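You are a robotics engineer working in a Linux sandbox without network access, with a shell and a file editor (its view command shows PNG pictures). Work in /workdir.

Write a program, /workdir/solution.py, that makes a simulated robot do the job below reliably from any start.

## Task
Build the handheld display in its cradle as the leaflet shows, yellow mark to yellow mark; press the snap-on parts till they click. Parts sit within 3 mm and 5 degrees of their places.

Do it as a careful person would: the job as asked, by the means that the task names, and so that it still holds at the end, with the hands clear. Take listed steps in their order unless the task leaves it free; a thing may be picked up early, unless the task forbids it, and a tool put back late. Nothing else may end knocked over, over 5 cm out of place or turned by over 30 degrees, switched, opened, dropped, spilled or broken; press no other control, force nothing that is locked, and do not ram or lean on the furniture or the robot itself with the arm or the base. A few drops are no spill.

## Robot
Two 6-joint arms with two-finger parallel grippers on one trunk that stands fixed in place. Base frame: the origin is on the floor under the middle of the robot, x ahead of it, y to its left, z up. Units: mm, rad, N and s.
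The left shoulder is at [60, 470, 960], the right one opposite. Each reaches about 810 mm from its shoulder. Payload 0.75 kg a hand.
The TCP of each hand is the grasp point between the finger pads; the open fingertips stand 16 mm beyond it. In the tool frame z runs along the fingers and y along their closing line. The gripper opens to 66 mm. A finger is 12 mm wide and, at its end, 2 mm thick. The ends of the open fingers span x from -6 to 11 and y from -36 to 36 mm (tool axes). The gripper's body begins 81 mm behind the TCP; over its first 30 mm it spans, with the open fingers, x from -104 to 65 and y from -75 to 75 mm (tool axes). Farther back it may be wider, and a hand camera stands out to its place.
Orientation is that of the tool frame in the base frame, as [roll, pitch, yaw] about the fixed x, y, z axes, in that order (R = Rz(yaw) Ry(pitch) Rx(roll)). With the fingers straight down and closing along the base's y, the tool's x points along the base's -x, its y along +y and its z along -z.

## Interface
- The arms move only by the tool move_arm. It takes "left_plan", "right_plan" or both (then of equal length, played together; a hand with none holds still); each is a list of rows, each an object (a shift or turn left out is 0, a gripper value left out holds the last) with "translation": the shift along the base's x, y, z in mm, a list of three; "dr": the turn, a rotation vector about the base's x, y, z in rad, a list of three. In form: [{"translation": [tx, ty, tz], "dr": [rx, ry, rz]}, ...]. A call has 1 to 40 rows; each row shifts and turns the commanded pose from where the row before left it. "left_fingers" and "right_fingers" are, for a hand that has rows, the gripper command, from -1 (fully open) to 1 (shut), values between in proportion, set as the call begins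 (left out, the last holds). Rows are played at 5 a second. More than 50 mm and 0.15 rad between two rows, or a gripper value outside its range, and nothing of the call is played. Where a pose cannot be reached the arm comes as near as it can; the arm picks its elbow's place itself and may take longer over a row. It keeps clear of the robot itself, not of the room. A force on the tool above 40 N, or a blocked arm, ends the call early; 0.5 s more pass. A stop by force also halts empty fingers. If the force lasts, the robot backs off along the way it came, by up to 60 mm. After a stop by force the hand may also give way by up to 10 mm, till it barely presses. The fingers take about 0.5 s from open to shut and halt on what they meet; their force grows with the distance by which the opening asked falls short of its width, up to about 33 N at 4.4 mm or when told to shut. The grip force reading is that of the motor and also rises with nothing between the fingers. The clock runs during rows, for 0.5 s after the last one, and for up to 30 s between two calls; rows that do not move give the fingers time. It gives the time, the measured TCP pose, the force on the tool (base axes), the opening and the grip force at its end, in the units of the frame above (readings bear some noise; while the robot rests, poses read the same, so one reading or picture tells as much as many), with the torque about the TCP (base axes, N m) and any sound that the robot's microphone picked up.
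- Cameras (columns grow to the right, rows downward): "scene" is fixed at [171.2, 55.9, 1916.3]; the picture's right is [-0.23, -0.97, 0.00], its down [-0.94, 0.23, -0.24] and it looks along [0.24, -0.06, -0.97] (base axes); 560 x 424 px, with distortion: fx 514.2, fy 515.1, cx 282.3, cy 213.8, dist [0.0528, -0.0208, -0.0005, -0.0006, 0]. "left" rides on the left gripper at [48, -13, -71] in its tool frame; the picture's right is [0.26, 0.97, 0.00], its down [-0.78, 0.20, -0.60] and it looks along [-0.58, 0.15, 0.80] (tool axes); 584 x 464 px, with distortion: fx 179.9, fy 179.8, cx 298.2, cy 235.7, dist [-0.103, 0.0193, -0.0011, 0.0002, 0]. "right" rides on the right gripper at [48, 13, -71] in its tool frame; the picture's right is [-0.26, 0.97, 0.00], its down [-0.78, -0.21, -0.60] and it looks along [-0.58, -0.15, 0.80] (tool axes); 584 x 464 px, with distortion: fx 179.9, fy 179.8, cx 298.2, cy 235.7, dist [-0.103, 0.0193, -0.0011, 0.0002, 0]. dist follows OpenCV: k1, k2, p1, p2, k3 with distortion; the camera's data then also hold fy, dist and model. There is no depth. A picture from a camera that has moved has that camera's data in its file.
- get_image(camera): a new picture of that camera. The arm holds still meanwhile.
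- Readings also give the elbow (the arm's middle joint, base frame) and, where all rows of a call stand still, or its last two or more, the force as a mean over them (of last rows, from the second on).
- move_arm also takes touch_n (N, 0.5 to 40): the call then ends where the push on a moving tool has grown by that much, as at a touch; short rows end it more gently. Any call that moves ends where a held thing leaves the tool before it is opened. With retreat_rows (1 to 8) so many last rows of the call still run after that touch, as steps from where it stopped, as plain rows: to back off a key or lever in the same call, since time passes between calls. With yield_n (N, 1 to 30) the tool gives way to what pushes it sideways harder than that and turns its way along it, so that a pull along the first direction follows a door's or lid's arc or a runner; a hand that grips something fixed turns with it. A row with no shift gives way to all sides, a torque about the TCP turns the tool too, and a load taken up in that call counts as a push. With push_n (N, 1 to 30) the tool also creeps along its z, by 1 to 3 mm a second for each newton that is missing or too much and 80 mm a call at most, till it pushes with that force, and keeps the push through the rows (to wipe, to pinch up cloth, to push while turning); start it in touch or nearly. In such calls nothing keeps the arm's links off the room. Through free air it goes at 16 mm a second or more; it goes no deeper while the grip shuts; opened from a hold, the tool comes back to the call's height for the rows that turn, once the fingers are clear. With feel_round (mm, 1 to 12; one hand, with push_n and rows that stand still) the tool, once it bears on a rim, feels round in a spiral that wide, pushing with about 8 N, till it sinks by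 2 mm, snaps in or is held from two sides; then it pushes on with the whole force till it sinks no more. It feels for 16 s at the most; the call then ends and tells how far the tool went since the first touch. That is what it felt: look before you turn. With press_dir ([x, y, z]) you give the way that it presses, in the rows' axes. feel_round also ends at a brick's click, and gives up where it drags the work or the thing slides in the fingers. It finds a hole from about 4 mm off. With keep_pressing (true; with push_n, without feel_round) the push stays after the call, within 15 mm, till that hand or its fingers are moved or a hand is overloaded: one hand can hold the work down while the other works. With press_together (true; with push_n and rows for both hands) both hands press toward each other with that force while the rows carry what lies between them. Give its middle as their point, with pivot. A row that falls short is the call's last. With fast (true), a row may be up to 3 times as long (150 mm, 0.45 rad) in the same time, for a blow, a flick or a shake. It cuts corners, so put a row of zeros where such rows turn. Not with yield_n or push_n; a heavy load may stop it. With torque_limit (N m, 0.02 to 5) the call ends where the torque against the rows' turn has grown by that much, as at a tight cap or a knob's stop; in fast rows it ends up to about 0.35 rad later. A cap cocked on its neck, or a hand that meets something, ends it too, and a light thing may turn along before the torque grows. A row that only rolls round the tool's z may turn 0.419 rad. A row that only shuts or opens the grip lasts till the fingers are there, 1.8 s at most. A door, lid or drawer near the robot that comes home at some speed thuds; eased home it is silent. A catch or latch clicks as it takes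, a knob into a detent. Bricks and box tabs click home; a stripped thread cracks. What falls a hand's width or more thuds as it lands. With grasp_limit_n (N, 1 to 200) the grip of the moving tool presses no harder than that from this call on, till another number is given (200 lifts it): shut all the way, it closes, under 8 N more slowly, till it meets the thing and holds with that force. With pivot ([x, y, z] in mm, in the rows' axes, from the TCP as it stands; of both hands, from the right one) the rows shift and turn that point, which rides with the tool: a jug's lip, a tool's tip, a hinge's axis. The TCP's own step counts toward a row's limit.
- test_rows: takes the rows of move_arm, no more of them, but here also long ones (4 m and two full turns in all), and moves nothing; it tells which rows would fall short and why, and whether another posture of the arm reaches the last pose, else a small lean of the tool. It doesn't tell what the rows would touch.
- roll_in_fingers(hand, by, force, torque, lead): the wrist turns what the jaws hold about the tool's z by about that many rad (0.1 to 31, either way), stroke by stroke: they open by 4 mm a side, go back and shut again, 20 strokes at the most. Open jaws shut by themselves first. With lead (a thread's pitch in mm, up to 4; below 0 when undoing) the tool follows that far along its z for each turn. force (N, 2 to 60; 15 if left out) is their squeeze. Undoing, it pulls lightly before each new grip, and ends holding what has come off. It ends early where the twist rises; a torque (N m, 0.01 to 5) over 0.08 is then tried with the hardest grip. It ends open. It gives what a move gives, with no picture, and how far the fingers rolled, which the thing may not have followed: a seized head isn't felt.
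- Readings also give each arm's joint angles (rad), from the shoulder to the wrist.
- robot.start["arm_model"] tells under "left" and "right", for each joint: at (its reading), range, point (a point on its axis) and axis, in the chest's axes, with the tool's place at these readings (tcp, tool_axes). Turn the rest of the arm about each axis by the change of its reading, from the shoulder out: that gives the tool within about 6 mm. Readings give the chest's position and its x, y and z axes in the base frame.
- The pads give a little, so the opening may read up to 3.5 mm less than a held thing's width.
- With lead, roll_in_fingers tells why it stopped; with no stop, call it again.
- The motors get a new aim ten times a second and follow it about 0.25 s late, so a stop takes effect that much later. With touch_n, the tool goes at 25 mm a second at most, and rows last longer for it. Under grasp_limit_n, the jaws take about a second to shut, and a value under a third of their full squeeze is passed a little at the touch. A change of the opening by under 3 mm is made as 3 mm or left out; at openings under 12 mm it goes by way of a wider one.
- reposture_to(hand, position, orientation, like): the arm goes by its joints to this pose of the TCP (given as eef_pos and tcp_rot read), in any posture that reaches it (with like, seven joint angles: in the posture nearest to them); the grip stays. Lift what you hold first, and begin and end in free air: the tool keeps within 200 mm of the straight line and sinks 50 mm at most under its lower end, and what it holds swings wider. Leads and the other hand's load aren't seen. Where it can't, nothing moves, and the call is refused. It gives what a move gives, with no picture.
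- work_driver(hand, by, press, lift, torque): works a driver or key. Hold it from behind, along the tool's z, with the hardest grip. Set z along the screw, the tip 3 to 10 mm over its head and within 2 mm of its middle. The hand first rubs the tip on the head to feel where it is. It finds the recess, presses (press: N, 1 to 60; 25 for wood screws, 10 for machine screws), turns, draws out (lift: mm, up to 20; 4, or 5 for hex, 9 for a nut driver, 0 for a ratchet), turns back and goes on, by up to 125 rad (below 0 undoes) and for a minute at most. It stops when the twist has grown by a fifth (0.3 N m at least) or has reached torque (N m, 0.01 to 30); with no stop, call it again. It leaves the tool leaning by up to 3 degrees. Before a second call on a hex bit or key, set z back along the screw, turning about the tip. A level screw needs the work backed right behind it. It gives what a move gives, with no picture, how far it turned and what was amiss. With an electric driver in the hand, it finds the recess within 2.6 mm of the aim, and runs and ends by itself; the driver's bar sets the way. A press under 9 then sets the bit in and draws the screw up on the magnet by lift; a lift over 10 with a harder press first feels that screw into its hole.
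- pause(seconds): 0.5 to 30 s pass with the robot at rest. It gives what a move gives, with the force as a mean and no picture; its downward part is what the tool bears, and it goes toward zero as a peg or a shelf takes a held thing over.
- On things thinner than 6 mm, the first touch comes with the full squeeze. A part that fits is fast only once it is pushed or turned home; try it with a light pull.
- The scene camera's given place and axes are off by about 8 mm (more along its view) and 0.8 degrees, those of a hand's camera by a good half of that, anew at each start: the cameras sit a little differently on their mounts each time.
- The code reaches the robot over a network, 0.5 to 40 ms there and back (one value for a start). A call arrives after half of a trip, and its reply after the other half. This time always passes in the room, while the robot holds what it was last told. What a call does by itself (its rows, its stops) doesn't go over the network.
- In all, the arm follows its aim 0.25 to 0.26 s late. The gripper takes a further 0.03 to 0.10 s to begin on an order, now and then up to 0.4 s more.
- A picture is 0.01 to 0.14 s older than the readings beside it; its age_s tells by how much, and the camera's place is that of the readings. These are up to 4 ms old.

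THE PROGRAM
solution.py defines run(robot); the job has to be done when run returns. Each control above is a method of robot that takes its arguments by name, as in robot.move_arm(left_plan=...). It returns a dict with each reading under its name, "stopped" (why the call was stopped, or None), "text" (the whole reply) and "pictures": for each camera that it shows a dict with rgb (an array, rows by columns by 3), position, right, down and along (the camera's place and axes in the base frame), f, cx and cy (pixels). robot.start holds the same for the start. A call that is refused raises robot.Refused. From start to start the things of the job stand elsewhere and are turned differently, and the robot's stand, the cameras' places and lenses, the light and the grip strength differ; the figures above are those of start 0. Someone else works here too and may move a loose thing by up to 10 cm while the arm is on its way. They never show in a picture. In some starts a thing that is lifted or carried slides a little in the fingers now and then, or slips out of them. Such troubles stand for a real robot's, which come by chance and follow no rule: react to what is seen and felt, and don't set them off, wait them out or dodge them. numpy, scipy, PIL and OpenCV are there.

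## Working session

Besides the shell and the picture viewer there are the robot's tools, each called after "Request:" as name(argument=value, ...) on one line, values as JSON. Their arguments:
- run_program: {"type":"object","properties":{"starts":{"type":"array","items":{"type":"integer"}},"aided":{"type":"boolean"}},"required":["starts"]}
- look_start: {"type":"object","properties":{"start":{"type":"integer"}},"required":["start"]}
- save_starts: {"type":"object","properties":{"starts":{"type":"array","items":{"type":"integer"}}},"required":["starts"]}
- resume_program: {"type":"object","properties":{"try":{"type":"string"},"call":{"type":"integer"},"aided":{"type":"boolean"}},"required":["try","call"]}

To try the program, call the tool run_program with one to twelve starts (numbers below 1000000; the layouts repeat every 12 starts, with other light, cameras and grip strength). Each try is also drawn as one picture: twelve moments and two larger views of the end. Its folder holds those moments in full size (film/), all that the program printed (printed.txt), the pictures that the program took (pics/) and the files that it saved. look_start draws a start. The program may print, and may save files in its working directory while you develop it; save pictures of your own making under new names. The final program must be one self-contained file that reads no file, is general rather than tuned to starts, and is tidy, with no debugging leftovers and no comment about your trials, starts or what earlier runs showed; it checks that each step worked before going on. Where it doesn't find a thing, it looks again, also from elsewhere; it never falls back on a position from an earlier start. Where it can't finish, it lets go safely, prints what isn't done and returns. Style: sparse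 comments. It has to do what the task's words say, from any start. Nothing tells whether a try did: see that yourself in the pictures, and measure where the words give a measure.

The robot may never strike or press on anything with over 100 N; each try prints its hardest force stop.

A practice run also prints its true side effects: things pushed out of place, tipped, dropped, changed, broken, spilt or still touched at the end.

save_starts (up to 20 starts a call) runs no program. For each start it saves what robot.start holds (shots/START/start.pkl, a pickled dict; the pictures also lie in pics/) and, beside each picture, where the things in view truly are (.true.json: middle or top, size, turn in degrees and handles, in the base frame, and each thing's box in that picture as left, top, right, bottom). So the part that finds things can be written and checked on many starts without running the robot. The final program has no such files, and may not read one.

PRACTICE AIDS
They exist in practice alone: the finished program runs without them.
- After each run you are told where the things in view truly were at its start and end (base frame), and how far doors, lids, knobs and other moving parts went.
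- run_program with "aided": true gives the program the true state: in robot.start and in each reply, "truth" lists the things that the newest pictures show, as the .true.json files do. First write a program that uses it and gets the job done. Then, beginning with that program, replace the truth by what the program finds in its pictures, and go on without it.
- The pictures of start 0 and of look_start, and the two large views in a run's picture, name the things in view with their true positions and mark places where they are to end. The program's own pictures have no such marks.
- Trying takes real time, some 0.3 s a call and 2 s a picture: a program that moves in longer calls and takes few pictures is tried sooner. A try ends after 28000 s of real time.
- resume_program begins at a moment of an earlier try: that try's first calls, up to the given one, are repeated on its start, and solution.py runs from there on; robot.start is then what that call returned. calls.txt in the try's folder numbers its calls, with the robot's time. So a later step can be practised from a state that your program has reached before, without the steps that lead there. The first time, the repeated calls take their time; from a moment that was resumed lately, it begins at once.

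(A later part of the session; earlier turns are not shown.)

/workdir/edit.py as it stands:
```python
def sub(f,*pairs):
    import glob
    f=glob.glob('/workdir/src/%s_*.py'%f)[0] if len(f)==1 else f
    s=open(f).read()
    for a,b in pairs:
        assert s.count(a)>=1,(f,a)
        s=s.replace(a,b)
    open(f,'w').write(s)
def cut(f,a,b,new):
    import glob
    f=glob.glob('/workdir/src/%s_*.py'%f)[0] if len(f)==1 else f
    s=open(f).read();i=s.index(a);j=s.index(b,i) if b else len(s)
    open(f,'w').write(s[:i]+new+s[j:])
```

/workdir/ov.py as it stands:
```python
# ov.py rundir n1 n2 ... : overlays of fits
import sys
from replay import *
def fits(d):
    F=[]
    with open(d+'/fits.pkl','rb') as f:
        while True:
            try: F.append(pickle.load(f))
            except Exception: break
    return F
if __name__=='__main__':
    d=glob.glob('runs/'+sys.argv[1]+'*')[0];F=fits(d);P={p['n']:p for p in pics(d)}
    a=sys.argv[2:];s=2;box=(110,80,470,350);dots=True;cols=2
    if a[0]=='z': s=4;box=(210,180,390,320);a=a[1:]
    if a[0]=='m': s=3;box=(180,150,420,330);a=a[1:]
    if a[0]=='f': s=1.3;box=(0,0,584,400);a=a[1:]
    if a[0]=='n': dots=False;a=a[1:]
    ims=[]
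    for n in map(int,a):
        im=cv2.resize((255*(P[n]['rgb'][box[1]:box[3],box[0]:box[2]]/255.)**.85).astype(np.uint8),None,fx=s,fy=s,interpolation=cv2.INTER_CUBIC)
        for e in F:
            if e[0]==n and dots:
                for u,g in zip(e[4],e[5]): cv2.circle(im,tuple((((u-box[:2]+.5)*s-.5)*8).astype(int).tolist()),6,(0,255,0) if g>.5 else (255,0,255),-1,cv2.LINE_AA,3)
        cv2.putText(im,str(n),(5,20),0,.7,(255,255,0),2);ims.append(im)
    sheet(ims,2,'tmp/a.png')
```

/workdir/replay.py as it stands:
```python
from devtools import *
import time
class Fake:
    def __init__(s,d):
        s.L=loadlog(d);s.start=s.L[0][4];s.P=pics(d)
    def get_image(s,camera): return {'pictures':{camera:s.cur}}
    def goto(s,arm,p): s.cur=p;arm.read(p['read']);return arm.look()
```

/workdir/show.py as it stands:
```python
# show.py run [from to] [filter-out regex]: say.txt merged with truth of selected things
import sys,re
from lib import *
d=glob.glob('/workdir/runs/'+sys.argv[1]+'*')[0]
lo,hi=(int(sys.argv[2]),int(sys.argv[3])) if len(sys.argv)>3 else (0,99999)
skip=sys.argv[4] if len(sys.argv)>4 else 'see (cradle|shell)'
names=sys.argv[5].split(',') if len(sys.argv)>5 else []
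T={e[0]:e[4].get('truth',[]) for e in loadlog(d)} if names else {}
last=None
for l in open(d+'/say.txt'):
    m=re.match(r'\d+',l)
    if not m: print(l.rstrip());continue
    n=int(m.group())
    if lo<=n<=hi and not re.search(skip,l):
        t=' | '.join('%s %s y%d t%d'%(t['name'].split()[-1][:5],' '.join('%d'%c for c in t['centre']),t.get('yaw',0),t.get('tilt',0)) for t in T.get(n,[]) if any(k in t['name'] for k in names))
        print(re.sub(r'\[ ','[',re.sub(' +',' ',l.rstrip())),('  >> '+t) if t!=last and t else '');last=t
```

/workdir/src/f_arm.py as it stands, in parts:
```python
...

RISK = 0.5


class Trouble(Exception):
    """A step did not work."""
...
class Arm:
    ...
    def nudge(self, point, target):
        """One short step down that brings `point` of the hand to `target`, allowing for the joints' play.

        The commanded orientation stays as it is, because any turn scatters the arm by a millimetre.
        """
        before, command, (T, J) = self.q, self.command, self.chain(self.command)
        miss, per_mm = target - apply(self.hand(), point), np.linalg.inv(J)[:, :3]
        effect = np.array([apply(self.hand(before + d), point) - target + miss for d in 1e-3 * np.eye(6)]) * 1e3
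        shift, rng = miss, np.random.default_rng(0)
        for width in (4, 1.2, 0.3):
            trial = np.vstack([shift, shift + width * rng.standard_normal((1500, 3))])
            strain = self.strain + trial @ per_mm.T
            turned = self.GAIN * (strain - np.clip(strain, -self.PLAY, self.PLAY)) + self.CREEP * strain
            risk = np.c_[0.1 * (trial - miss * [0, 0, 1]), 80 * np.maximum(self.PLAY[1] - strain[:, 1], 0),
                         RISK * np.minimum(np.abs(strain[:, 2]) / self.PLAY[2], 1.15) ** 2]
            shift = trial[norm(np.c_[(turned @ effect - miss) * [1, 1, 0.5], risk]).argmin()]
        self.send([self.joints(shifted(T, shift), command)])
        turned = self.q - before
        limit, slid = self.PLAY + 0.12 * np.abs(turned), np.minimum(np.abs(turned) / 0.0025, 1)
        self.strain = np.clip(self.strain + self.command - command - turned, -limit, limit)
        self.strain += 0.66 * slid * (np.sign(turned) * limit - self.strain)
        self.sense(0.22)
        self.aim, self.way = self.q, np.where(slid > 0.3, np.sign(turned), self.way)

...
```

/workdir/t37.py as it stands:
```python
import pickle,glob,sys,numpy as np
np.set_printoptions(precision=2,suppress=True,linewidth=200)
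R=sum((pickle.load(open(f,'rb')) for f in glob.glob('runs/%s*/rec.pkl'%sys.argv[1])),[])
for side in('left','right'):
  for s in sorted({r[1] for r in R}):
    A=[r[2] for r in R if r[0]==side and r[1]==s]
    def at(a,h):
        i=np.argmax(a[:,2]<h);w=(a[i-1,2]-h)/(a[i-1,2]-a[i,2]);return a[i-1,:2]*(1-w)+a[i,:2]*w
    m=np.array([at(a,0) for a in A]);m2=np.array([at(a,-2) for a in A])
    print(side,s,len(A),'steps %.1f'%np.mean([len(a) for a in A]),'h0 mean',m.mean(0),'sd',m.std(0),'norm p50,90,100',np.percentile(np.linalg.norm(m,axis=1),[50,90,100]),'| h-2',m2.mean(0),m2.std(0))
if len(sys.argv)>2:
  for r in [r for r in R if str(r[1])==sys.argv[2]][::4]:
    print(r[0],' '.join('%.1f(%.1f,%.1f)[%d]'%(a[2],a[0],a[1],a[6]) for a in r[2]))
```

Request:
run_program(starts=[132,133,134,135])

```text
start 132: the program ran to its end; ended at 788 s after 665 calls; force stops 0; side effects: none; picture: runs/030_start132/film.png
truly, at the start (base frame, mm): back shell middle [356.0, -126.0, 752.0], turned -111.0 degrees; round speaker middle [441.0, -402.0, 745.0], turned -122.0 degrees; white spacer middle [631.0, -244.0, 752.0], turned -87.0 degrees; white spacer middle [634.0, -296.0, 752.0], turned -87.0 degrees; white spacer middle [636.0, -348.0, 752.0], turned -87.0 degrees; white spacer middle [639.0, -400.0, 752.0], turned -87.0 degrees; circuit board middle [342.0, 342.0, 771.0], turned -100.0 degrees; light guide middle [434.0, 365.0, 758.0], turned -105.0 degrees; diffuser middle [414.0, 275.0, 757.0], turned -102.0 degrees; black screen middle [395.0, 185.0, 758.0], turned -99.0 degrees; battery middle [372.0, -347.0, 745.0], turned -84.0 degrees; backlight frame middle [311.0, 200.0, 763.0], turned -102.0 degrees; steel bezel middle [497.0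, 257.0, 756.0], turned -102.0 degrees; front cover middle [475.0, -222.0, 751.0], turned -102.0 degrees; red key cap middle [681.0, -241.0, 752.0], turned -87.0 degrees; yellow key cap middle [684.0, -293.0, 752.0], turned -87.0 degrees
truly, at the end (base frame, mm): back shell middle [356.0, -126.0, 752.0], turned -111.0 degrees; round speaker middle [441.0, -402.0, 745.0], turned -122.0 degrees; white spacer middle [631.0, -244.0, 752.0], turned -87.0 degrees; circuit board middle [342.0, 342.0, 771.0], turned -100.0 degrees; light guide middle [434.0, 365.0, 758.0], turned -105.0 degrees; diffuser middle [414.0, 275.0, 757.0], turned -102.0 degrees; black screen middle [395.0, 185.0, 758.0], turned -99.0 degrees; battery middle [372.0, -347.0, 745.0], turned -84.0 degrees; backlight frame middle [311.0, 200.0, 763.0], turned -102.0 degrees; steel bezel middle [497.0, 257.0, 756.0], turned -102.0 degrees; front cover middle [475.0, -222.0, 751.0], turned -102.0 degrees; red key cap middle [681.0, -241.0, 752.0], turned -87.0 degrees; yellow key cap middle [684.0, -293.0, 752.0], turned -87.0 degrees; green key cap middle [686.0, -345.0, 752.0], turned -87.0 degrees; black wheel cap middle [689.0, -397.0, 754.0], turned -87.0 degrees; panel holder middle [414.0, 275.0, 748.0], turned -102.0 degrees

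start 133: the program ran to its end; ended at 795 s after 659 calls; force stops 0; side effects: none; picture: runs/030_start133/film.png
truly, at the start (base frame, mm): back shell middle [367.0, -188.0, 752.0], turned -75.0 degrees; round speaker middle [514.0, -385.0, 745.0], turned -105.0 degrees; white spacer middle [628.0, -217.0, 752.0], turned -86.0 degrees; white spacer middle [631.0, -269.0, 752.0], turned -86.0 degrees; white spacer middle [634.0, -320.0, 752.0], turned -86.0 degrees; white spacer middle [637.0, -372.0, 752.0], turned -86.0 degrees; circuit board middle [401.0, 339.0, 771.0], turned -74.0 degrees; light guide middle [474.0, 400.0, 758.0], turned -79.0 degrees; diffuser middle [496.0, 311.0, 757.0], turned -76.0 degrees; black screen middle [518.0, 221.0, 758.0], turned -73.0 degrees; battery middle [462.0, -358.0, 745.0], turned -94.0 degrees; backlight frame middle [436.0, 198.0, 763.0], turned -76.0 degrees; steel bezel middle [578.0, 331.0, 756.0], turned -76.0 degrees; front cover middle [525.0, -208.0, 751.0], turned -97.0 degrees; red key cap middle [677.0, -213.0, 752.0], turned -86.0 degrees; yellow key cap middle [681.0, -265.0, 752.0], turned -86.0 degrees
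truly, at the end (base frame, mm): back shell middle [367.0, -188.0, 752.0], turned -75.0 degrees; round speaker middle [514.0, -385.0, 745.0], turned -105.0 degrees; white spacer middle [628.0, -217.0, 752.0], turned -86.0 degrees; white spacer middle [631.0, -269.0, 752.0], turned -86.0 degrees; white spacer middle [634.0, -320.0, 752.0], turned -86.0 degrees; white spacer middle [637.0, -372.0, 752.0], turned -86.0 degrees; circuit board middle [401.0, 339.0, 771.0], turned -74.0 degrees; light guide middle [474.0, 400.0, 758.0], turned -79.0 degrees; diffuser middle [496.0, 311.0, 757.0], turned -76.0 degrees; black screen middle [518.0, 221.0, 758.0], turned -73.0 degrees; battery middle [462.0, -358.0, 745.0], turned -94.0 degrees; backlight frame middle [436.0, 198.0, 763.0], turned -76.0 degrees; steel bezel middle [578.0, 331.0, 756.0], turned -76.0 degrees; front cover middle [525.0, -208.0, 751.0], turned -97.0 degrees; red key cap middle [677.0, -213.0, 752.0], turned -86.0 degrees; yellow key cap middle [681.0, -265.0, 752.0], turned -86.0 degrees

start 134: the program ran to its end; ended at 787 s after 649 calls; force stops 0; side effects: none; picture: runs/030_start134/film.png
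truly, at the start (base frame, mm): back shell middle [398.0, -260.0, 752.0], turned -73.0 degrees; round speaker middle [557.0, -339.0, 745.0], turned -88.0 degrees; white spacer middle [611.0, -257.0, 752.0], turned -87.0 degrees; white spacer middle [614.0, -309.0, 752.0], turned -87.0 degrees; white spacer middle [617.0, -361.0, 752.0], turned -87.0 degrees; white spacer middle [619.0, -413.0, 752.0], turned -87.0 degrees; circuit board middle [398.0, 345.0, 771.0], turned -71.0 degrees; light guide middle [467.0, 410.0, 758.0], turned -76.0 degrees; diffuser middle [494.0, 322.0, 757.0], turned -73.0 degrees; black screen middle [520.0, 233.0, 758.0], turned -70.0 degrees; battery middle [456.0, -430.0, 745.0], turned -109.0 degrees; backlight frame middle [439.0, 206.0, 763.0], turned -73.0 degrees; steel bezel middle [575.0, 346.0, 756.0], turned -73.0 degrees; front cover middle [517.0, -217.0, 751.0], turned -70.0 degrees; red key cap middle [661.0, -255.0, 752.0], turned -87.0 degrees; yellow key cap middle [664.0, -307.0, 752.0], turned -87.0 degrees
truly, at the end (base frame, mm): back shell middle [398.0, -260.0, 752.0], turned -73.0 degrees; round speaker middle [557.0, -339.0, 745.0], turned -88.0 degrees; white spacer middle [611.0, -257.0, 752.0], turned -87.0 degrees; white spacer middle [614.0, -309.0, 752.0], turned -87.0 degrees; white spacer middle [617.0, -361.0, 752.0], turned -87.0 degrees; white spacer middle [619.0, -413.0, 752.0], turned -87.0 degrees; circuit board middle [398.0, 345.0, 771.0], turned -71.0 degrees; light guide middle [467.0, 410.0, 758.0], turned -76.0 degrees; diffuser middle [494.0, 322.0, 757.0], turned -73.0 degrees; black screen middle [520.0, 233.0, 758.0], turned -70.0 degrees; battery middle [456.0, -430.0, 745.0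], turned -109.0 degrees; backlight frame middle [439.0, 206.0, 763.0], turned -73.0 degrees; steel bezel middle [575.0, 346.0, 756.0], turned -73.0 degrees; front cover middle [517.0, -217.0, 751.0], turned -70.0 degrees; red key cap middle [661.0, -255.0, 752.0], turned -87.0 degrees; yellow key cap middle [664.0, -307.0, 752.0], turned -87.0 degrees

start 135: the program ran to its end; ended at 779 s after 633 calls; force stops 0; side effects: none; picture: runs/030_start135/film.png
truly, at the start (base frame, mm): back shell middle [368.0, -240.0, 752.0], turned -99.0 degrees; round speaker middle [489.0, -441.0, 745.0], turned -77.0 degrees; white spacer middle [614.0, -240.0, 752.0], turned -89.0 degrees; white spacer middle [615.0, -292.0, 752.0], turned -89.0 degrees; white spacer middle [616.0, -344.0, 752.0], turned -89.0 degrees; white spacer middle [617.0, -396.0, 752.0], turned -89.0 degrees; circuit board middle [440.0, 408.0, 771.0], turned -109.0 degrees; light guide middle [534.0, 417.0, 758.0], turned -114.0 degrees; diffuser middle [502.0, 331.0, 757.0], turned -111.0 degrees; black screen middle [470.0, 245.0, 758.0], turned -108.0 degrees; battery middle [378.0, -370.0, 745.0], turned -73.0 degrees; backlight frame middle [389.0, 272.0, 763.0], turned -111.0 degrees; steel bezel middle [582.0, 301.0, 756.0], turned -111.0 degrees; front cover middle [519.0, -223.0, 751.0], turned -104.0 degrees; red key cap middle [664.0, -239.0, 752.0], turned -89.0 degrees; yellow key cap middle [665.0, -291.0, 752.0], turned -89.0 degrees
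truly, at the end (base frame, mm): back shell middle [368.0, -240.0, 752.0], turned -99.0 degrees; round speaker middle [489.0, -441.0, 745.0], turned -77.0 degrees; white spacer middle [614.0, -240.0, 752.0], turned -89.0 degrees; white spacer middle [615.0, -292.0, 752.0], turned -89.0 degrees; white spacer middle [616.0, -344.0, 752.0], turned -89.0 degrees; white spacer middle [617.0, -396.0, 752.0], turned -89.0 degrees; circuit board middle [440.0, 408.0, 771.0], turned -109.0 degrees; light guide middle [534.0, 417.0, 758.0], turned -114.0 degrees; diffuser middle [502.0, 331.0, 757.0], turned -111.0 degrees; black screen middle [470.0, 245.0, 758.0], turned -108.0 degrees; battery middle [378.0, -370.0, 745.0], turned -73.0 degrees; backlight frame middle [389.0, 272.0, 763.0], turned -111.0 degrees; steel bezel middle [582.0, 301.0, 756.0], turned -111.0 degrees; front cover middle [519.0, -223.0, 751.0], turned -104.0 degrees; red key cap middle [664.0, -239.0, 752.0], turned -89.0 degrees; yellow key cap middle [665.0, -291.0, 752.0], turned -89.0 degrees
```

```bash
cd /workdir && python3 t37.py 030 0.6 | cut -c1-200; python3 show.py 029_start134 84 150 'see (cradle|shell)|nudge' speak | cut -c1-170 | tail -22
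```

```text
left 0 24 steps 8.1 h0 mean [-0.03 -0.08] sd [0.5  0.41] norm p50,90,100 [0.55 0.77 1.45] | h-2 [0.03 0.09] [0.59 0.41]
left 0.35 24 steps 8.3 h0 mean [ 0.01 -0.05] sd [0.57 0.36] norm p50,90,100 [0.5  1.06 1.31] | h-2 [0.02 0.05] [0.6  0.43]
left 0.6 24 steps 8.3 h0 mean [-0.15 -0.  ] sd [0.43 0.32] norm p50,90,100 [0.45 0.77 1.32] | h-2 [-0.12  0.11] [0.54 0.29]
left 0.9 24 steps 8.7 h0 mean [-0.24 -0.14] sd [0.5  0.31] norm p50,90,100 [0.5  1.1  1.39] | h-2 [-0.32  0.02] [0.58 0.36]
right 0 24 steps 8.4 h0 mean [-0.11  0.06] sd [0.49 0.29] norm p50,90,100 [0.45 0.79 1.2 ] | h-2 [-0.02  0.05] [0.69 0.29]
right 0.35 23 steps 8.4 h0 mean [-0.19  0.13] sd [0.4  0.45] norm p50,90,100 [0.64 0.87 1.08] | h-2 [-0.11 -0.01] [0.51 0.33]
right 0.6 24 steps 8.2 h0 mean [-0.26  0.05] sd [0.46 0.35] norm p50,90,100 [0.45 1.01 1.23] | h-2 [-0.16  0.01] [0.37 0.47]
right 0.9 24 steps 9.9 h0 mean [-0.03  0.  ] sd [0.62 0.43] norm p50,90,100 [0.56 1.15 1.73] | h-2 [-0.   -0.12] [0.68 0.41]
left 12.1(0.6,-0.3)[-1] 9.3(0.3,-0.6)[-2] 5.4(-0.2,-0.0)[-4] 2.2(0.1,0.4)[-6] 0.9(0.3,0.6)[-6] 1.2(1.0,0.7)[-4] 1.3(1.0,0.6)[-4] 1.2(1.4,-0.5)[3] -0.6(0.3,-0.5)[8] -0.4(1.0,0.3)[-6] -1.1(1.0,0.5)[-7] 
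left 12.1(-0.1,0.3)[7] 8.3(-0.5,0.3)[2] 3.7(-0.7,0.7)[2] 2.3(-0.1,-0.2)[2] -0.2(-0.6,-0.3)[0] -0.7(0.8,-1.1)[3] -1.5(0.5,-0.1)[-1] -1.8(0.6,-0.2)[-3] -5.8(-0.5,0.1)[-6]
right 12.5(0.5,0.1)[8] 10.7(-0.1,0.3)[3] 7.4(0.3,0.2)[5] 4.8(-0.3,0.6)[4] 3.4(0.2,0.1)[4] 0.6(-0.5,-0.1)[2] -1.4(-0.4,-0.5)[2] -2.5(0.0,-0.1)[2] -4.0(-0.2,0.5)[0]
left 12.2(-0.5,1.5)[8] 8.0(-1.1,0.2)[4] 6.1(-0.1,-1.0)[7] 3.3(-0.9,-0.7)[0] 2.0(-0.9,-0.2)[6] -2.5(-1.9,0.0)[-7]
left 13.2(0.9,0.3)[8] 12.7(1.2,0.7)[3] 7.9(0.1,-1.1)[-2] 5.3(0.3,-0.4)[1] 2.3(-0.2,0.2)[0] -0.4(-0.1,0.3)[-3] -0.8(-0.1,0.3)[-3] -2.6(0.0,-0.5)[-4]
right 10.2(0.3,0.6)[8] 9.2(-0.1,-0.0)[3] 7.3(0.4,-0.6)[5] 1.5(-1.1,-0.1)[-4] 0.6(-0.3,-0.1)[1] 0.4(0.6,0.6)[3] -1.0(-0.4,-0.1)[-5] -3.2(-0.5,-0.9)[0]
left 11.8(-0.2,2.1)[7] 5.6(-1.5,-0.5)[-5] 4.9(1.1,-0.1)[7] 3.2(0.8,-0.0)[0] 1.7(0.3,-0.1)[-3] 0.7(0.1,-0.1)[-2] -0.4(0.1,-0.4)[-2] -0.2(0.8,-0.3)[3] -2.1(0.2,0.2)[-2] -4.5(-0.5,0.4)[-4]
left 11.1(-0.2,0.3)[8] 8.0(-0.8,0.4)[5] 5.8(0.1,0.1)[-9] 3.1(-0.1,-0.3)[-1] 1.1(-0.2,-0.1)[-1] -0.6(-0.1,-0.4)[-1] -1.9(-0.3,0.8)[0] -2.2(0.9,0.1)[0] -5.7(-0.2,-0.7)[-8]
right 13.8(0.1,-0.3)[8] 9.1(-0.9,-0.2)[0] 7.5(0.4,-0.5)[4] 1.8(-1.2,0.1)[-4] 0.7(-0.3,0.1)[2] -0.4(0.0,-0.0)[2] -2.5(-0.0,0.3)[2] -2.6(0.3,0.4)[2]
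left 11.1(-2.0,-1.3)[5] 9.5(0.7,0.2)[-11] 6.6(0.9,1.4)[8] 1.1(-0.4,-0.6)[-8] 1.1(0.7,-0.6)[5] 0.8(0.5,-0.2)[-6] -2.7(-0.2,-0.1)[-7]
left 12.1(0.2,0.5)[8] 6.0(-1.1,0.0)[-5] 4.1(0.1,0.2)[2] 0.8(-0.6,0.1)[-2] 0.8(0.1,-0.6)[0] 0.8(0.3,0.1)[4] 0.3(0.1,0.3)[2] -0.2(0.4,0.4)[0] -3.7(-0.6,-0.1)[-1]
right 11.8(-0.8,0.5)[7] 7.9(0.4,0.4)[-10] 1.5(-0.1,-0.0)[-6] 1.6(0.6,-1.0)[0] -1.1(0.5,-0.6)[-5] -1.2(0.5,-0.1)[-6] -2.7(1.2,-0.4)[-6]
86 speaker right [30. 45. 165.] 
90 see speaker OK 0.83 n87 s0 [0.5 0.7 0.2 -0.3 0.4 0.2] 
93 see speaker OK 0.88 n72 s1 [0.4 -0. 0.1 -0.1 0. -0. ] 
102 gripped 26.5 18.5 [-4.5 -0.9 2.1]   >> speak 558 -339 745 y-88 t0
107 see speaker NO 0.59 n59 s63 [-0.6 -0.6 1.3 33.3 -3.9 0. ]   >> speak 380 -5 817 y-59 t7
110 see speaker NO 0.60 n58 s0 [-0. -0.4 -1.1 20.9 -23. -0.1]   >> speak 498 -41 789 y-59 t7
112 see speaker OK 0.62 n58 s5 [-0.3 -0.2 -1.6 13.3 8.2 -0.1]   >> speak 499 -41 771 y-59 t6
112 hover [-1.3 0.4 16.1 69.9 99.5 -3.9] 
115 down [21.6 -18.1 13.1 75.9 98.2 -1.4]   >> speak 523 -24 769 y-60 t1
120 see speaker NO 0.55 n58 s0 [-0.4 -0.4 1.1 15. -42.4 -0. ]   >> speak 499 -41 789 y-60 t1
122 see speaker NO 0.49 n57 s0 [-0.2 0.2 -2.1 -12. 7.9 -0. ]   >> speak 498 -40 770 y-60 t1
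122 hover [-2.3 2. 14.5 66.5 106.2 1.5] 
124 down [22.7 -19.1 12.9 65.3 91.8 0.2]   >> speak 525 -22 769 y-60 t0
129 see speaker NO 0.56 n40 s0 [-0.1 0. -1.3 -6.7 -16. -0.1]   >> speak 501 -39 792 y-60 t1
131 see speaker NO 0.54 n57 s0 [-0.3 -0. -0.7 -4.3 -23.3 0. ]   >> speak 500 -40 772 y-60 t1
131 hover [-1.4 0.7 15.8 60.2 105.8 1.4] 
133 down [21.9 -18.5 12.7 67.6 99.4 -1.3]   >> speak 524 -22 769 y-61 t0
138 see speaker OK 0.56 n58 s2 [-0.5 -0.2 1.2 7.8 -37.8 -0. ]   >> speak 380 -4 819 y-60 t0
139 STOP stopped in row 4 (right hand): the held thing left the tool; the commanded pose is now the measured one   >> speak 377 3 745 y-157 t180
139 TROUBLE the part slipped from the fingers 
145 sight [] 
150 sight [] 
```

```bash
cd /workdir && python3 - <<'E'
from edit import *
sub('f',("RISK = 0.5\n\n\n",""),("RISK * np","0.5 * np"))
E
grep -h "see speaker" runs/027*/say.txt | awk 'NR%6<5' | cut -c1-90 | head -24; python3 ov.py 029_start132 z 3 105 118 123
```

```text
88      see speaker OK 0.86 n86 s0 [ 0.1  0.2  0.4 -0.1 -0.8 -0.1]
91      see speaker OK 0.85 n72 s0 [ 0.3 -0.   0.1 -0.  -0.2 -0. ]
103      see speaker NO 0.56 n60 s48 [-0.4 -0.4  4.2 11.3 -5.5  0. ]
106      see speaker NO 0.56 n59 s0 [  0.6  -0.2   1.6   6.2 -42.3  -0.1]
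122      see speaker OK 0.87 n72 s0 [-0.  -0.3  0.2  0.2 -0.1 -0.1]
89      see speaker OK 0.84 n86 s0 [ 0.2  0.3  0.4 -0.1 -1.7 -0.1]
92      see speaker OK 0.79 n72 s1 [ 0.3 -0.   0.  -0.2  0.2  0. ]
104      see speaker OK 0.56 n64 s2 [ 0.5 -0.   0.8  2.8  4.2  0. ]
107      see speaker NO 0.57 n64 s0 [-0.2 -0.1  1.3  3.5  7.7 -0. ]
121      see speaker OK 0.88 n72 s1 [-0.4  0.1  0.9 -0.1 -0.4  0. ]
90      see speaker OK 0.82 n85 s0 [ 0.2  0.2  0.8 -1.2 -1.8 -0.1]
93      see speaker OK 0.86 n72 s0 [ 0.2  0.   0.6 -0.8 -0.3 -0.1]
105      see speaker OK 0.57 n61 s12 [-0.2 -0.1  4.2  1.8 35.1 -0. ]
108      see speaker OK 0.63 n58 s10 [  0.4  -0.4   2.1  12.8 -15.7  -0.1]
124      see speaker OK 0.66 n62 s8 [-1.2  0.   1.9 -7.2 24.7  0. ]
127      see speaker NO 0.54 n60 s0 [  0.5  -0.   -0.5  -3.2 -28.8  -0. ]
129      see speaker NO 0.55 n56 s0 [  1.    0.   -1.1  -3.2 -61.2  -0. ]
144      see speaker OK 0.82 n72 s1 [-0.5 -0.   0.7  0.  -0.4 -0. ]
92      see speaker OK 0.81 n85 s0 [ 0.   0.2  0.4 -0.  -1.6 -0.1]
110      see speaker OK 0.52 n61 s13 [ -0.9  -0.2   2.4   8.6 -21.9   0. ]
113      see speaker NO 0.53 n62 s0 [  0.1  -0.1   1.9   6.2 -20.6  -0.1]
115      see speaker NO 0.58 n60 s0 [-0.1 -0.1  1.4  2.9  4.9  0. ]
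129      see speaker OK 0.82 n72 s1 [-0.2  0.6  0.8 -0.2 -0.3  0.1]
111      see speaker OK 0.86 n85 s0 [-0.6  0.2 -0.3  0.6 -0.3  0. ]
```

View /workdir/tmp/a.png

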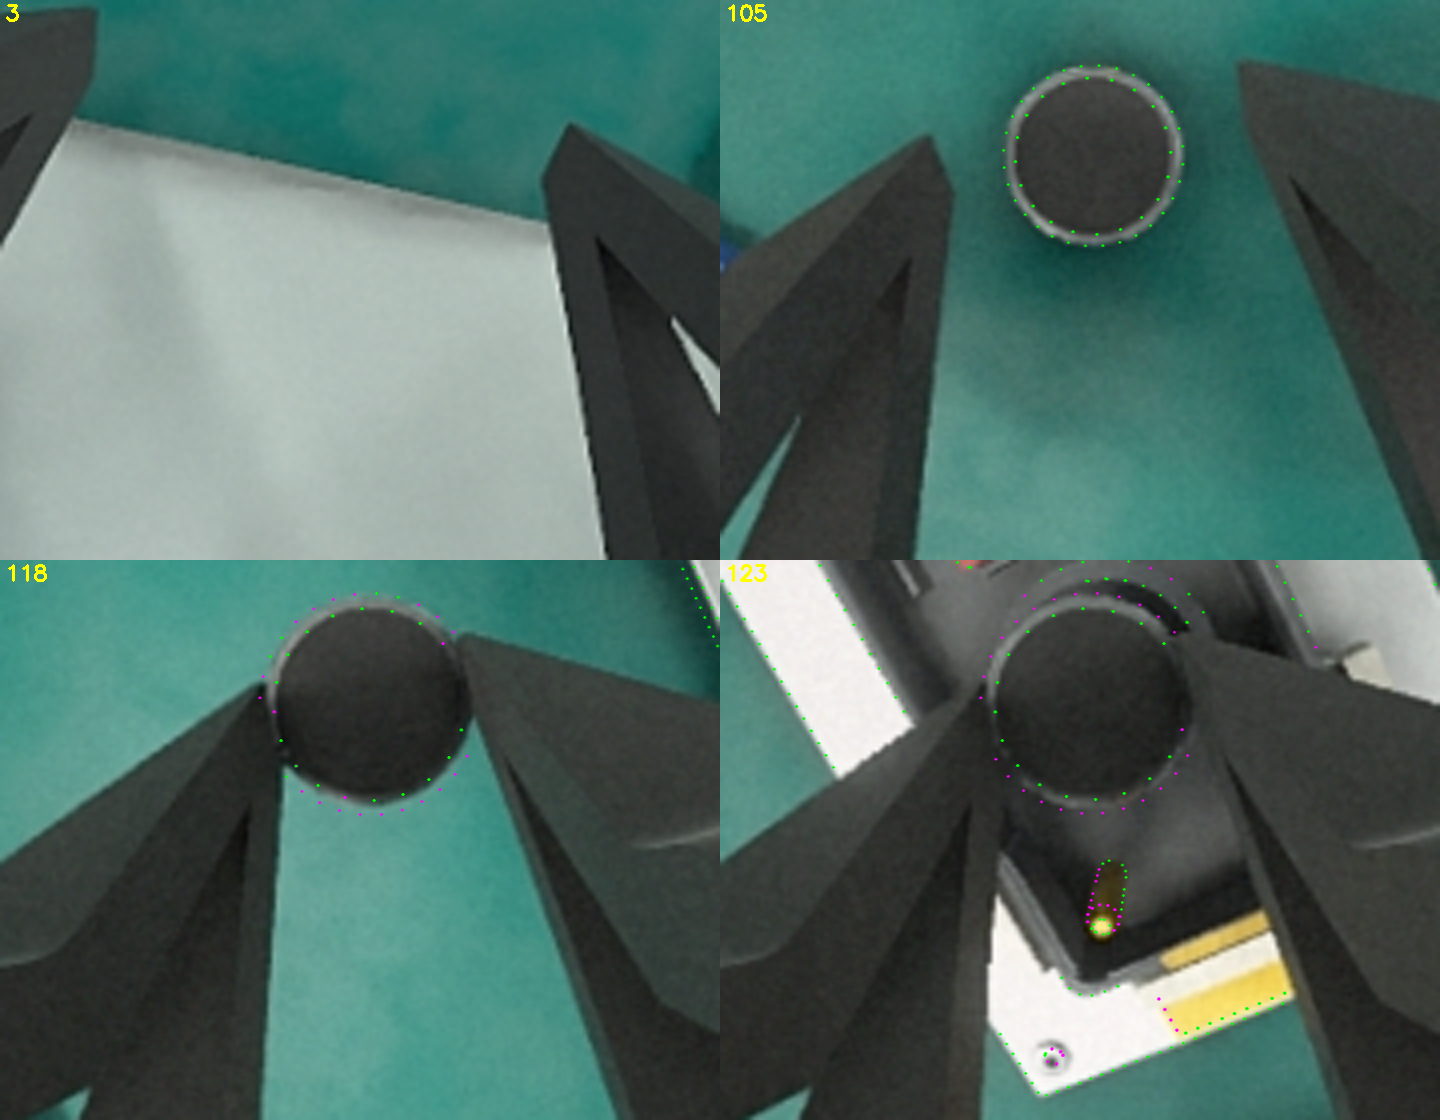

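```bash
cd /workdir && ls && wc -l src/*.py && cat mk.sh && cat src/a_head.py src/b_solids.py src/c_parts.py
```

```text
armfit.py
calib8.py
cmp.py
devjob.py
devlog.py
devtools.py
e1.py
e2.py
edit.py
exp1.py
exp10.py
exp11.py
exp12.py
exp13.py
exp14.py
exp15.py
exp2.py
exp3.py
exp4.py
exp5.py
exp6.py
exp7.py
exp8.py
exp9.py
fing1.py
fing2.py
fing3.py
kin.py
lib.py
m_cover.py
m_rest.py
m_shell.py
mdl.py
mk.sh
ov.py
pics
plot3.py
plot5.py
r1.py
r2.py
r3.py
r4.py
r5.py
replay.py
runs
shots
show.py
solution.py
src
start0
t1.py
t10.py
t11.py
t12.py
t13.py
t14.py
t15.py
t16.py
t17.py
t18.py
t19.py
t2.py
t20.py
t21.py
t22.py
t23.py
t24.py
t25.py
t26.py
t27.py
t28.py
t29.py
t3.py
t30.py
t31.py
t32.py
t33.py
t34.py
t35.py
t36.py
t37.py
t38.py
t39.py
t4.py
t5.py
t6.py
t7.py
t8.py
t9.py
tmp
   93 src/a_head.py
   97 src/b_solids.py
  129 src/c_parts.py
  286 src/d_vision.py
   37 src/e_belief.py
  285 src/f_arm.py
  119 src/g_scene.py
  608 src/h_job.py
 1654 total
#!/bin/bash
# mk.sh LAST [checkpoint] [extra.py]
cd /workdir
{ for f in src/*.py; do cat $f; echo; echo; done; cat devjob.py; echo "LAST=$1; RESUME='${2:+/workdir/runs/$2}'"; [ -n "$3" ] && cat $3; } > solution.py
python3 -B -c "import solution"
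"""Assembles the handheld display in its cradle, guided by the two hand cameras."""
from collections import namedtuple
from copy import copy
from itertools import product

import cv2
import numpy as np
from numpy.lib.stride_tricks import sliding_window_view
from scipy.linalg import block_diag
from scipy.ndimage import gaussian_filter1d
from scipy.spatial import ConvexHull
from scipy.spatial.transform import Rotation

cv2.setNumThreads(1)
DEG = np.pi / 180
LEVER = np.array([1, 1, 1, 150, 150, 150])


# ---------------------------------------------------------------- poses (4 x 4, mm)

def pose(p=(0, 0, 0), rot=None):
    T = np.eye(4)
    T[:3, 3] = p
    if rot is not None:
        T[:3, :3] = rot
    return T


def rotation(v):
    return cv2.Rodrigues(np.asarray(v, float))[0]


def twist(d):
    return pose(d[:3], rotation(d[3:]))


def untwist(T):
    return np.r_[T[:3, 3], Rotation.from_matrix(T[:3, :3]).as_rotvec()]


def gap(A, B):
    """The shift and the turn from A to B, in the base's axes."""
    return np.r_[B[:3, 3] - A[:3, 3], Rotation.from_matrix(B[:3, :3] @ A[:3, :3].T).as_rotvec()]


def inv(T):
    return pose(-T[:3, :3].T @ T[:3, 3], T[:3, :3].T)


def apply(T, pts):
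    return np.asarray(pts, float) @ T[:3, :3].T + T[:3, 3]


def flat(x, y, z, yaw=0.0):
    return pose((x, y, z), rotation((0, 0, yaw)))


def leaning(heading, lean):
    """Tool axes with the camera's side towards `heading` and the fingers leaning that way by `lean`."""
    return rotation((0, 0, heading)) @ rotation((0, np.pi - lean, 0)) @ rotation((0, 0, np.pi))


def yaw_of(T):
    return np.arctan2(T[1, 0] - T[0, 1], T[0, 0] + T[1, 1])


def tilt_of(T):
    return np.arccos(np.clip(T[2, 2], -1, 1))


def shifted(T, d):
    return pose(T[:3, 3] + d, T[:3, :3])


def wrap(a, period=2 * np.pi):
    return (a + period / 2) % period - period / 2


def norm(v):
    return np.linalg.norm(v, axis=-1)


def adjoint(T):
    """Carries a twist from the frame T to the frame that T is given in."""
    R, (x, y, z) = T[:3, :3], T[:3, 3]
    return np.block([[R, np.array([[0, -z, y], [z, 0, -x], [-y, x, 0]]) @ R], [np.zeros((3, 3)), R]])


def root(covariance):
    values, vectors = np.linalg.eigh(covariance)
    return vectors * np.sqrt(np.maximum(values, 0))


# ---------------------------------------------------------------- solid models

class Solid:
    """A convex body, less the convex bodies in `cuts`. A vague one looks too different in each light to go by."""

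    def __init__(self, pts, colour=None, cuts=(), edges=True, vague=False):
        self.pts, self.cuts, self.has_edges, self.vague = np.asarray(pts, float), cuts, edges and not vague, vague
        self.colour = None if colour is None else np.asarray(colour, float)
        hull = ConvexHull(self.pts)
        eq = hull.equations
        face = (np.abs((eq[:, None] - eq[None]) * [1, 1, 1, 0.02]).max(2) < 2e-3).argmax(1)
        self.planes = eq[np.unique(face)]
        self.centre = (self.pts.min(0) + self.pts.max(0)) / 2
        self.radius = norm(self.pts - self.centre).max()
        self.edges = sorted((*sorted(np.delete(tri, k)), eq[i, :3].tolist(), eq[j, :3].tolist())
                            for i, tri in enumerate(hull.simplices) for k, j in enumerate(hull.neighbors[i])
                            if face[i] < face[j])

    def span(self, origin, rays):
        """Where each ray enters and leaves, and the faces there."""
        slope = rays @ self.planes[:, :3].T
        slope[slope == 0] = 1e-12
        t = -(self.planes[:, :3] @ origin + self.planes[:, 3]) / slope
        near, far = np.where(slope < 0, t, -np.inf), np.where(slope > 0, t, np.inf)
        i, j, k = near.argmax(1), far.argmin(1), np.arange(len(rays))
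        return near[k, i], far[k, j], self.planes[i, :3], self.planes[j, :3]

    def hit(self, origin, rays):
        t, leave, normal, _ = self.span(origin, rays)
        colour = np.tile(self.colour, (len(rays), 1))
        spans = [cut.span(origin, rays) for cut in self.cuts]
        for _ in range(min(len(spans), 2)):
            for cut, (t0, t1, _, n1) in zip(self.cuts, spans):
                inside = (t0 <= t + 1e-6) & (t1 > t)
                t[inside], normal[inside] = t1[inside], -n1[inside]
                colour[inside] = self.colour if cut.colour is None else cut.colour
        return np.where((t < leave) & (t > 0), t, np.inf), normal, colour


class Shape:
    """Solids in one frame, with points along their edges. The first solid is the main one."""

    def __init__(self, solids, step=2.5, glossy=False):
        self.solids, self.face, self.glossy, self.light, rows = solids, solids[0].pts[:, 2].max(), glossy, 1.0, []
        for body in [b for s in solids for b in (s, *s.cuts) if b.has_edges]:
            for i, j, n0, n1 in body.edges:
                a, d = body.pts[i], body.pts[j] - body.pts[i]
                count = max(1, int(norm(d) / step + 0.37))
                rows += [[*(a + d * (k + 0.5) / count), *(d / count), *n0, *n1] for k in range(count)]
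        rows = np.array(rows).reshape(-1, 4, 3)
        self.pts, self.along, self.n0, self.n1 = rows.transpose(1, 0, 2)
        self.sharp = (self.n0 * self.n1).sum(1) < 0.8
        self.corners = np.vstack([s.pts for s in solids])
        self.low, self.high = self.corners.min(0), self.corners.max(0)


def loft(*layers):
    return [(x, y, z) for outline, z in layers for x, y in outline]


def rect(length, width, x=0.0, y=0.0, corner=0.0):
    a, b = length / 2, width / 2
    if not corner:
        return [(x + sx * a, y + sy * b) for sx in (-1, 1) for sy in (-1, 1)]
    return [(x + sx * (a - corner + corner * np.cos(t)), y + sy * (b - corner + corner * np.sin(t)))
            for sx in (-1, 1) for sy in (-1, 1) for t in np.linspace(0, np.pi / 2, 4)]


def disc(diameter, x=0.0, y=0.0):
    n = 12 if diameter < 10 else 20 if diameter < 25 else 32
    r = diameter / 2 / np.cos(0.8 * np.pi / n)
    return [(x + r * np.cos(t), y + r * np.sin(t)) for t in np.arange(n) * 2 * np.pi / n]


def slab(outline, z0, z1, *looks, **options):
    return Solid(loft((outline, z0), (outline, z1)), *looks, **options)


def cast(scene, origin, rays):
    """Depth, shaded colour and index in `scene` (-1: the bench, -2: something vague) along unit rays."""
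    depth = np.where(rays[:, 2] < -1e-3, (BENCH_Z - origin[2]) / np.minimum(rays[:, 2], -1e-3), 1e6)
    colour, owner = np.tile(np.array(BENCH, float), (len(rays), 1)), np.full(len(rays), -1)
    for index, (shape, T) in enumerate(scene):
        o, local = apply(inv(T), origin), rays @ T[:3, :3]
        for solid in shape.solids:
            v = solid.centre - o
            reach = v @ v - solid.radius ** 2
            near = np.flatnonzero(local @ v > np.sqrt(reach)) if reach > 0 else np.arange(len(rays))
            if len(near):
                t, normal, albedo = solid.hit(o, local[near])
                first = t < depth[near]
                k = near[first]
                depth[k], owner[k] = t[first], -2 if solid.vague else index
                colour[k] = shape.light * albedo[first] * (0.6 + 0.4 * np.maximum(normal[first] @ T[2, :3], 0))[:, None]
    return depth, colour, owner


# ---------------------------------------------------------------- the parts (x towards the yellow end, foot at z = 0)

BENCH_Z = 740.0
BENCH, FOAM, PINK = (45, 135, 125), (68, 68, 73), (240, 170, 190)
WHITE, YELLOW, RED, BLACK = (245, 245, 240), (238, 212, 70), (228, 85, 82), (15, 15, 15)
SIDES = (-1, 1)
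POSTS = [(60 * i, 15 * j) for i in SIDES for j in SIDES]


def guide(length, width, x, y, z0, z1, z2, vague=False):
    """A white bar with a roof."""
    ridge = rect(length, 0.2, x, y) if length > width else rect(0.2, width, x, y)
    return Solid(loft((rect(length, width, x, y), z0), (rect(length, width, x, y), z1), (ridge, z2)), WHITE, vague=vague)


def cradle_shape():
    return Shape([slab(rect(196.2, 103.3), 0, 8.5, (205, 212, 215)), slab(rect(10, 40, 91.2), 8.5, 8.7, (240, 228, 110)),
                  *(guide(7, 43.5, 79.6 * i, 0, 8.5, 13.9, 18.9, True) for i in SIDES),
                  *(guide(27, 7, 57 * i, 33.15 * j, 8.5, 13.9, 18.9, True) for i in SIDES for j in SIDES),
                  *(slab(disc(3.6, 90.5 * i, 44.3 * j), 8.5, 8.8, (70, 72, 75)) for i in SIDES for j in SIDES)])


def shell_shape():
    grey, dark = (95, 100, 108), (60, 64, 70)
    return Shape([
        slab(rect(150, 57.7, corner=4), 0.5, 12.8, grey, [slab(rect(144.4, 52, corner=1.5), 3.7, 12.81, edges=False)]),
        slab(disc(35, 30.2), 3.7, 6.5, (125, 130, 138), [slab(disc(29.4, 30.2), 3.69, 6.51, dark)]),
        slab(rect(6.2, 24.3, 2.2), 3.7, 4.5, RED), slab(rect(3, 24, 74), 8, 14.4, YELLOW),
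        *(slab(disc(4.7, *p), 3.7, 21.5, (125, 100, 25)) for p in POSTS),
        *(Solid(loft((disc(4.7, *p), 21.5), (disc(2.4, *p), 24)), (200, 160, 60)) for p in POSTS),
        *(slab(rect(1.7, 44.5, 71.5 * i), 3.7, 15.2, dark, edges=False) for i in SIDES),
        *(slab(rect(23.7, 1.7, 58 * i, 25.1 * j), 3.7, 15.2, dark, edges=False) for i in SIDES for j in SIDES)])


def board_shape():
    steel = (185, 190, 190)
    keys = [body for y in (-16, 0, 16) for body in (
        slab(rect(8, 8, 27, y), 1.6, 7.5, steel), slab(disc(6.6, 27, y), 7.5, 19.7, (45, 45, 48)),
        slab(disc(4.5, 27, y), 19.7, 24.4, WHITE))]
    return Shape([
        slab(rect(137, 46), 0, 1.6, (58, 140, 85), [slab(disc(5.6, *p), -0.01, 1.61) for p in POSTS]),
        *(guide(2.7, 16, x, 0, 1.6, 4, 6.2) for x in (-50.3, 10.3)),
        *(guide(12, 2.7, x, 17.5 * j, 1.6, 4, 6.2) for x in (-40, 0) for j in SIDES),
        slab(rect(14, 14, -30), 1.6, 1.7, (75, 75, 80)), *keys, slab(rect(14, 12, 54), 1.6, 9.3, steel),
        slab(disc(8.5, 54), 9.3, 19.2, (110, 140, 130)), slab(disc(4.4, 54), 19.2, 28.6, (150, 160, 160))])


def frame_shape():
    notches = [slab(rect(21.4, 6.72, 0, 19.65 * j), 3.19, 12.01) for j in SIDES]
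    return Shape([slab(rect(68, 46), 3.2, 12, WHITE, [slab(rect(59.2, 41.2), 5.8, 12.01, WHITE, edges=False), *notches]),
                  slab(rect(56, 31), 0, 3.2, WHITE)])


def bezel_shape():
    return Shape([slab(rect(72.4, 50.4), 4, 5, (135, 150, 155), [slab(rect(54, 35), 3.99, 5.01)]),
                  slab(rect(72.4, 50.4), 0, 4, (80, 85, 90), [slab(rect(70, 48), -0.01, 4.01)])])


def cover_shape():
    holes = [disc(11.6, 54), rect(54, 35, -20), *(disc(9.6, 27, y) for y in (-16, 0, 16))]
    return Shape([slab(rect(150, 58), 0, 22, (242, 180, 90), [
        *(slab(hole, 19.9, 22.01) for hole in holes), slab(rect(145, 53), -0.01, 20, (90, 60, 30), edges=False)])])


def finger_shape(side):
    def across(x, z):
        return [(x, side * (-0.1 + (16 - z) * 0.0918), z), (x, side * (1.94 + (16 - z) * 0.405), z)]

    wedge = [p for x, z in ((4.3, 16), (-5.4, 16), (16.1, -40), (14, -50), (-28.2, -50)) for p in across(x, z)]
    knuckle = [(x, side * y, z) for x, z in disc(18.3, 14.6, -49.8) for y in (6.5, 24.9 - (z + 49.8) / 10)]
    heel = [(x, side * y, z) for y in (5.5, 25)
            for x, z in ((-27.5, -47), (-29.6, -54.5), (-27, -57), (-21, -58.8), (15, -58.8), (15, -47))]
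    stem = [(x, side * y, z) for x in (-22, 14) for y in (6.7, 26) for z in (-55, -85)]
    return Shape([Solid(np.add(pts, (3.1, 0, 0.5)), BLACK, edges=sharp)
                  for pts, sharp in ((wedge, True), (knuckle, True), (heel, False), (stem, False))], 1.5)


def cap_shape(colour):
    return Shape([slab(disc(12.8), 0, 12, colour)], 1.5)


def tipped(shape):
    """A round part on its side, with its foot towards -x."""
    T = pose((-shape.high[2] / 2, 0, shape.high[0]), rotation((0, np.pi / 2, 0)))
    return Shape([Solid(apply(T, solid.pts), solid.colour) for solid in shape.solids], 1.5)


SHAPES = {
    "cradle": cradle_shape(),
    "shell": shell_shape(),
    "speaker": Shape([slab(disc(28), 0, 9.9, (190, 200, 200)), slab(disc(24.3), 9.9, 10, (72, 75, 78))]),
    "battery": Shape([slab(rect(44, 33.5, -2.8), 0, 9.8, (90, 145, 230)), slab(rect(5.6, 33.5, 22), 0, 9.8, RED)]),
    "spacer": Shape([slab(disc(12), 0, 13, WHITE, [slab(disc(5.5), -0.01, 13.01, (110, 110, 110))])], 1.5),
    "board": board_shape(),
    "frame": frame_shape(),
    "light guide": Shape([slab(rect(58, 40), 0, 3, (190, 230, 245))]),
    "diffuser": Shape([slab(rect(58, 40), 0, 1, WHITE)]),
    "screen": Shape([slab(rect(58, 40), 0, 2, (38, 42, 46)), slab(rect(4.2, 28.4, -26.9), 2, 2.2, (215, 160, 50))],
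                    glossy=True),
    "bezel": bezel_shape(),
    "cover": cover_shape(),
    "red cap": cap_shape(RED),
    "yellow cap": cap_shape(YELLOW),
    "green cap": cap_shape((80, 185, 110)),
    "knob": Shape([slab(disc(21.5), 0, 15.9, (35, 37, 42)), slab(disc(21.4), 15.9, 16, (70, 70, 75))], 1.5),
}
SMALL = ("spacer", "red cap", "yellow cap", "green cap", "knob")
SHAPES.update({"tipped " + kind: tipped(SHAPES[kind]) for kind in SMALL})
FINGERS = [finger_shape(side) for side in SIDES]


def rest(pedestal=None, height=0):
    """What lies right under a part that waits on a foam holder."""
    solids = [slab(rect(190, 120) if pedestal else rect(60, 60), -height - 5, -height, FOAM, edges=False)]
    if pedestal:
        solids.append(slab(rect(*pedestal), -height, 4 if height < 12 else 0, PINK))
    return [(Shape([*solids, slab(rect(1, 1), -height - 3, -height - 2, FOAM)]), np.eye(4))]


# for each part: the height of its foot while it waits, what it waits on, and the turn after which it looks alike
WAITING = {
    "cradle": (740, [], 2 * np.pi), "shell": (740, [], 2 * np.pi), "cover": (740, [], 2 * np.pi),
    "battery": (740, [], 2 * np.pi), "speaker": (740, [], 0),
    "board": (757, rest((120, 34), 12), 2 * np.pi), "frame": (757, rest((56, 34), 12), np.pi),
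    "light guide": (757, rest((46, 28), 12), np.pi), "diffuser": (757, rest((46, 28), 12), np.pi),
    "screen": (757, rest((46, 28), 12), 2 * np.pi), "bezel": (753, rest((60, 38), 8), np.pi),
    **{kind: (746, rest(), 0) for kind in SMALL}, **{"tipped " + kind: (746, rest(), np.pi) for kind in SMALL}}
```

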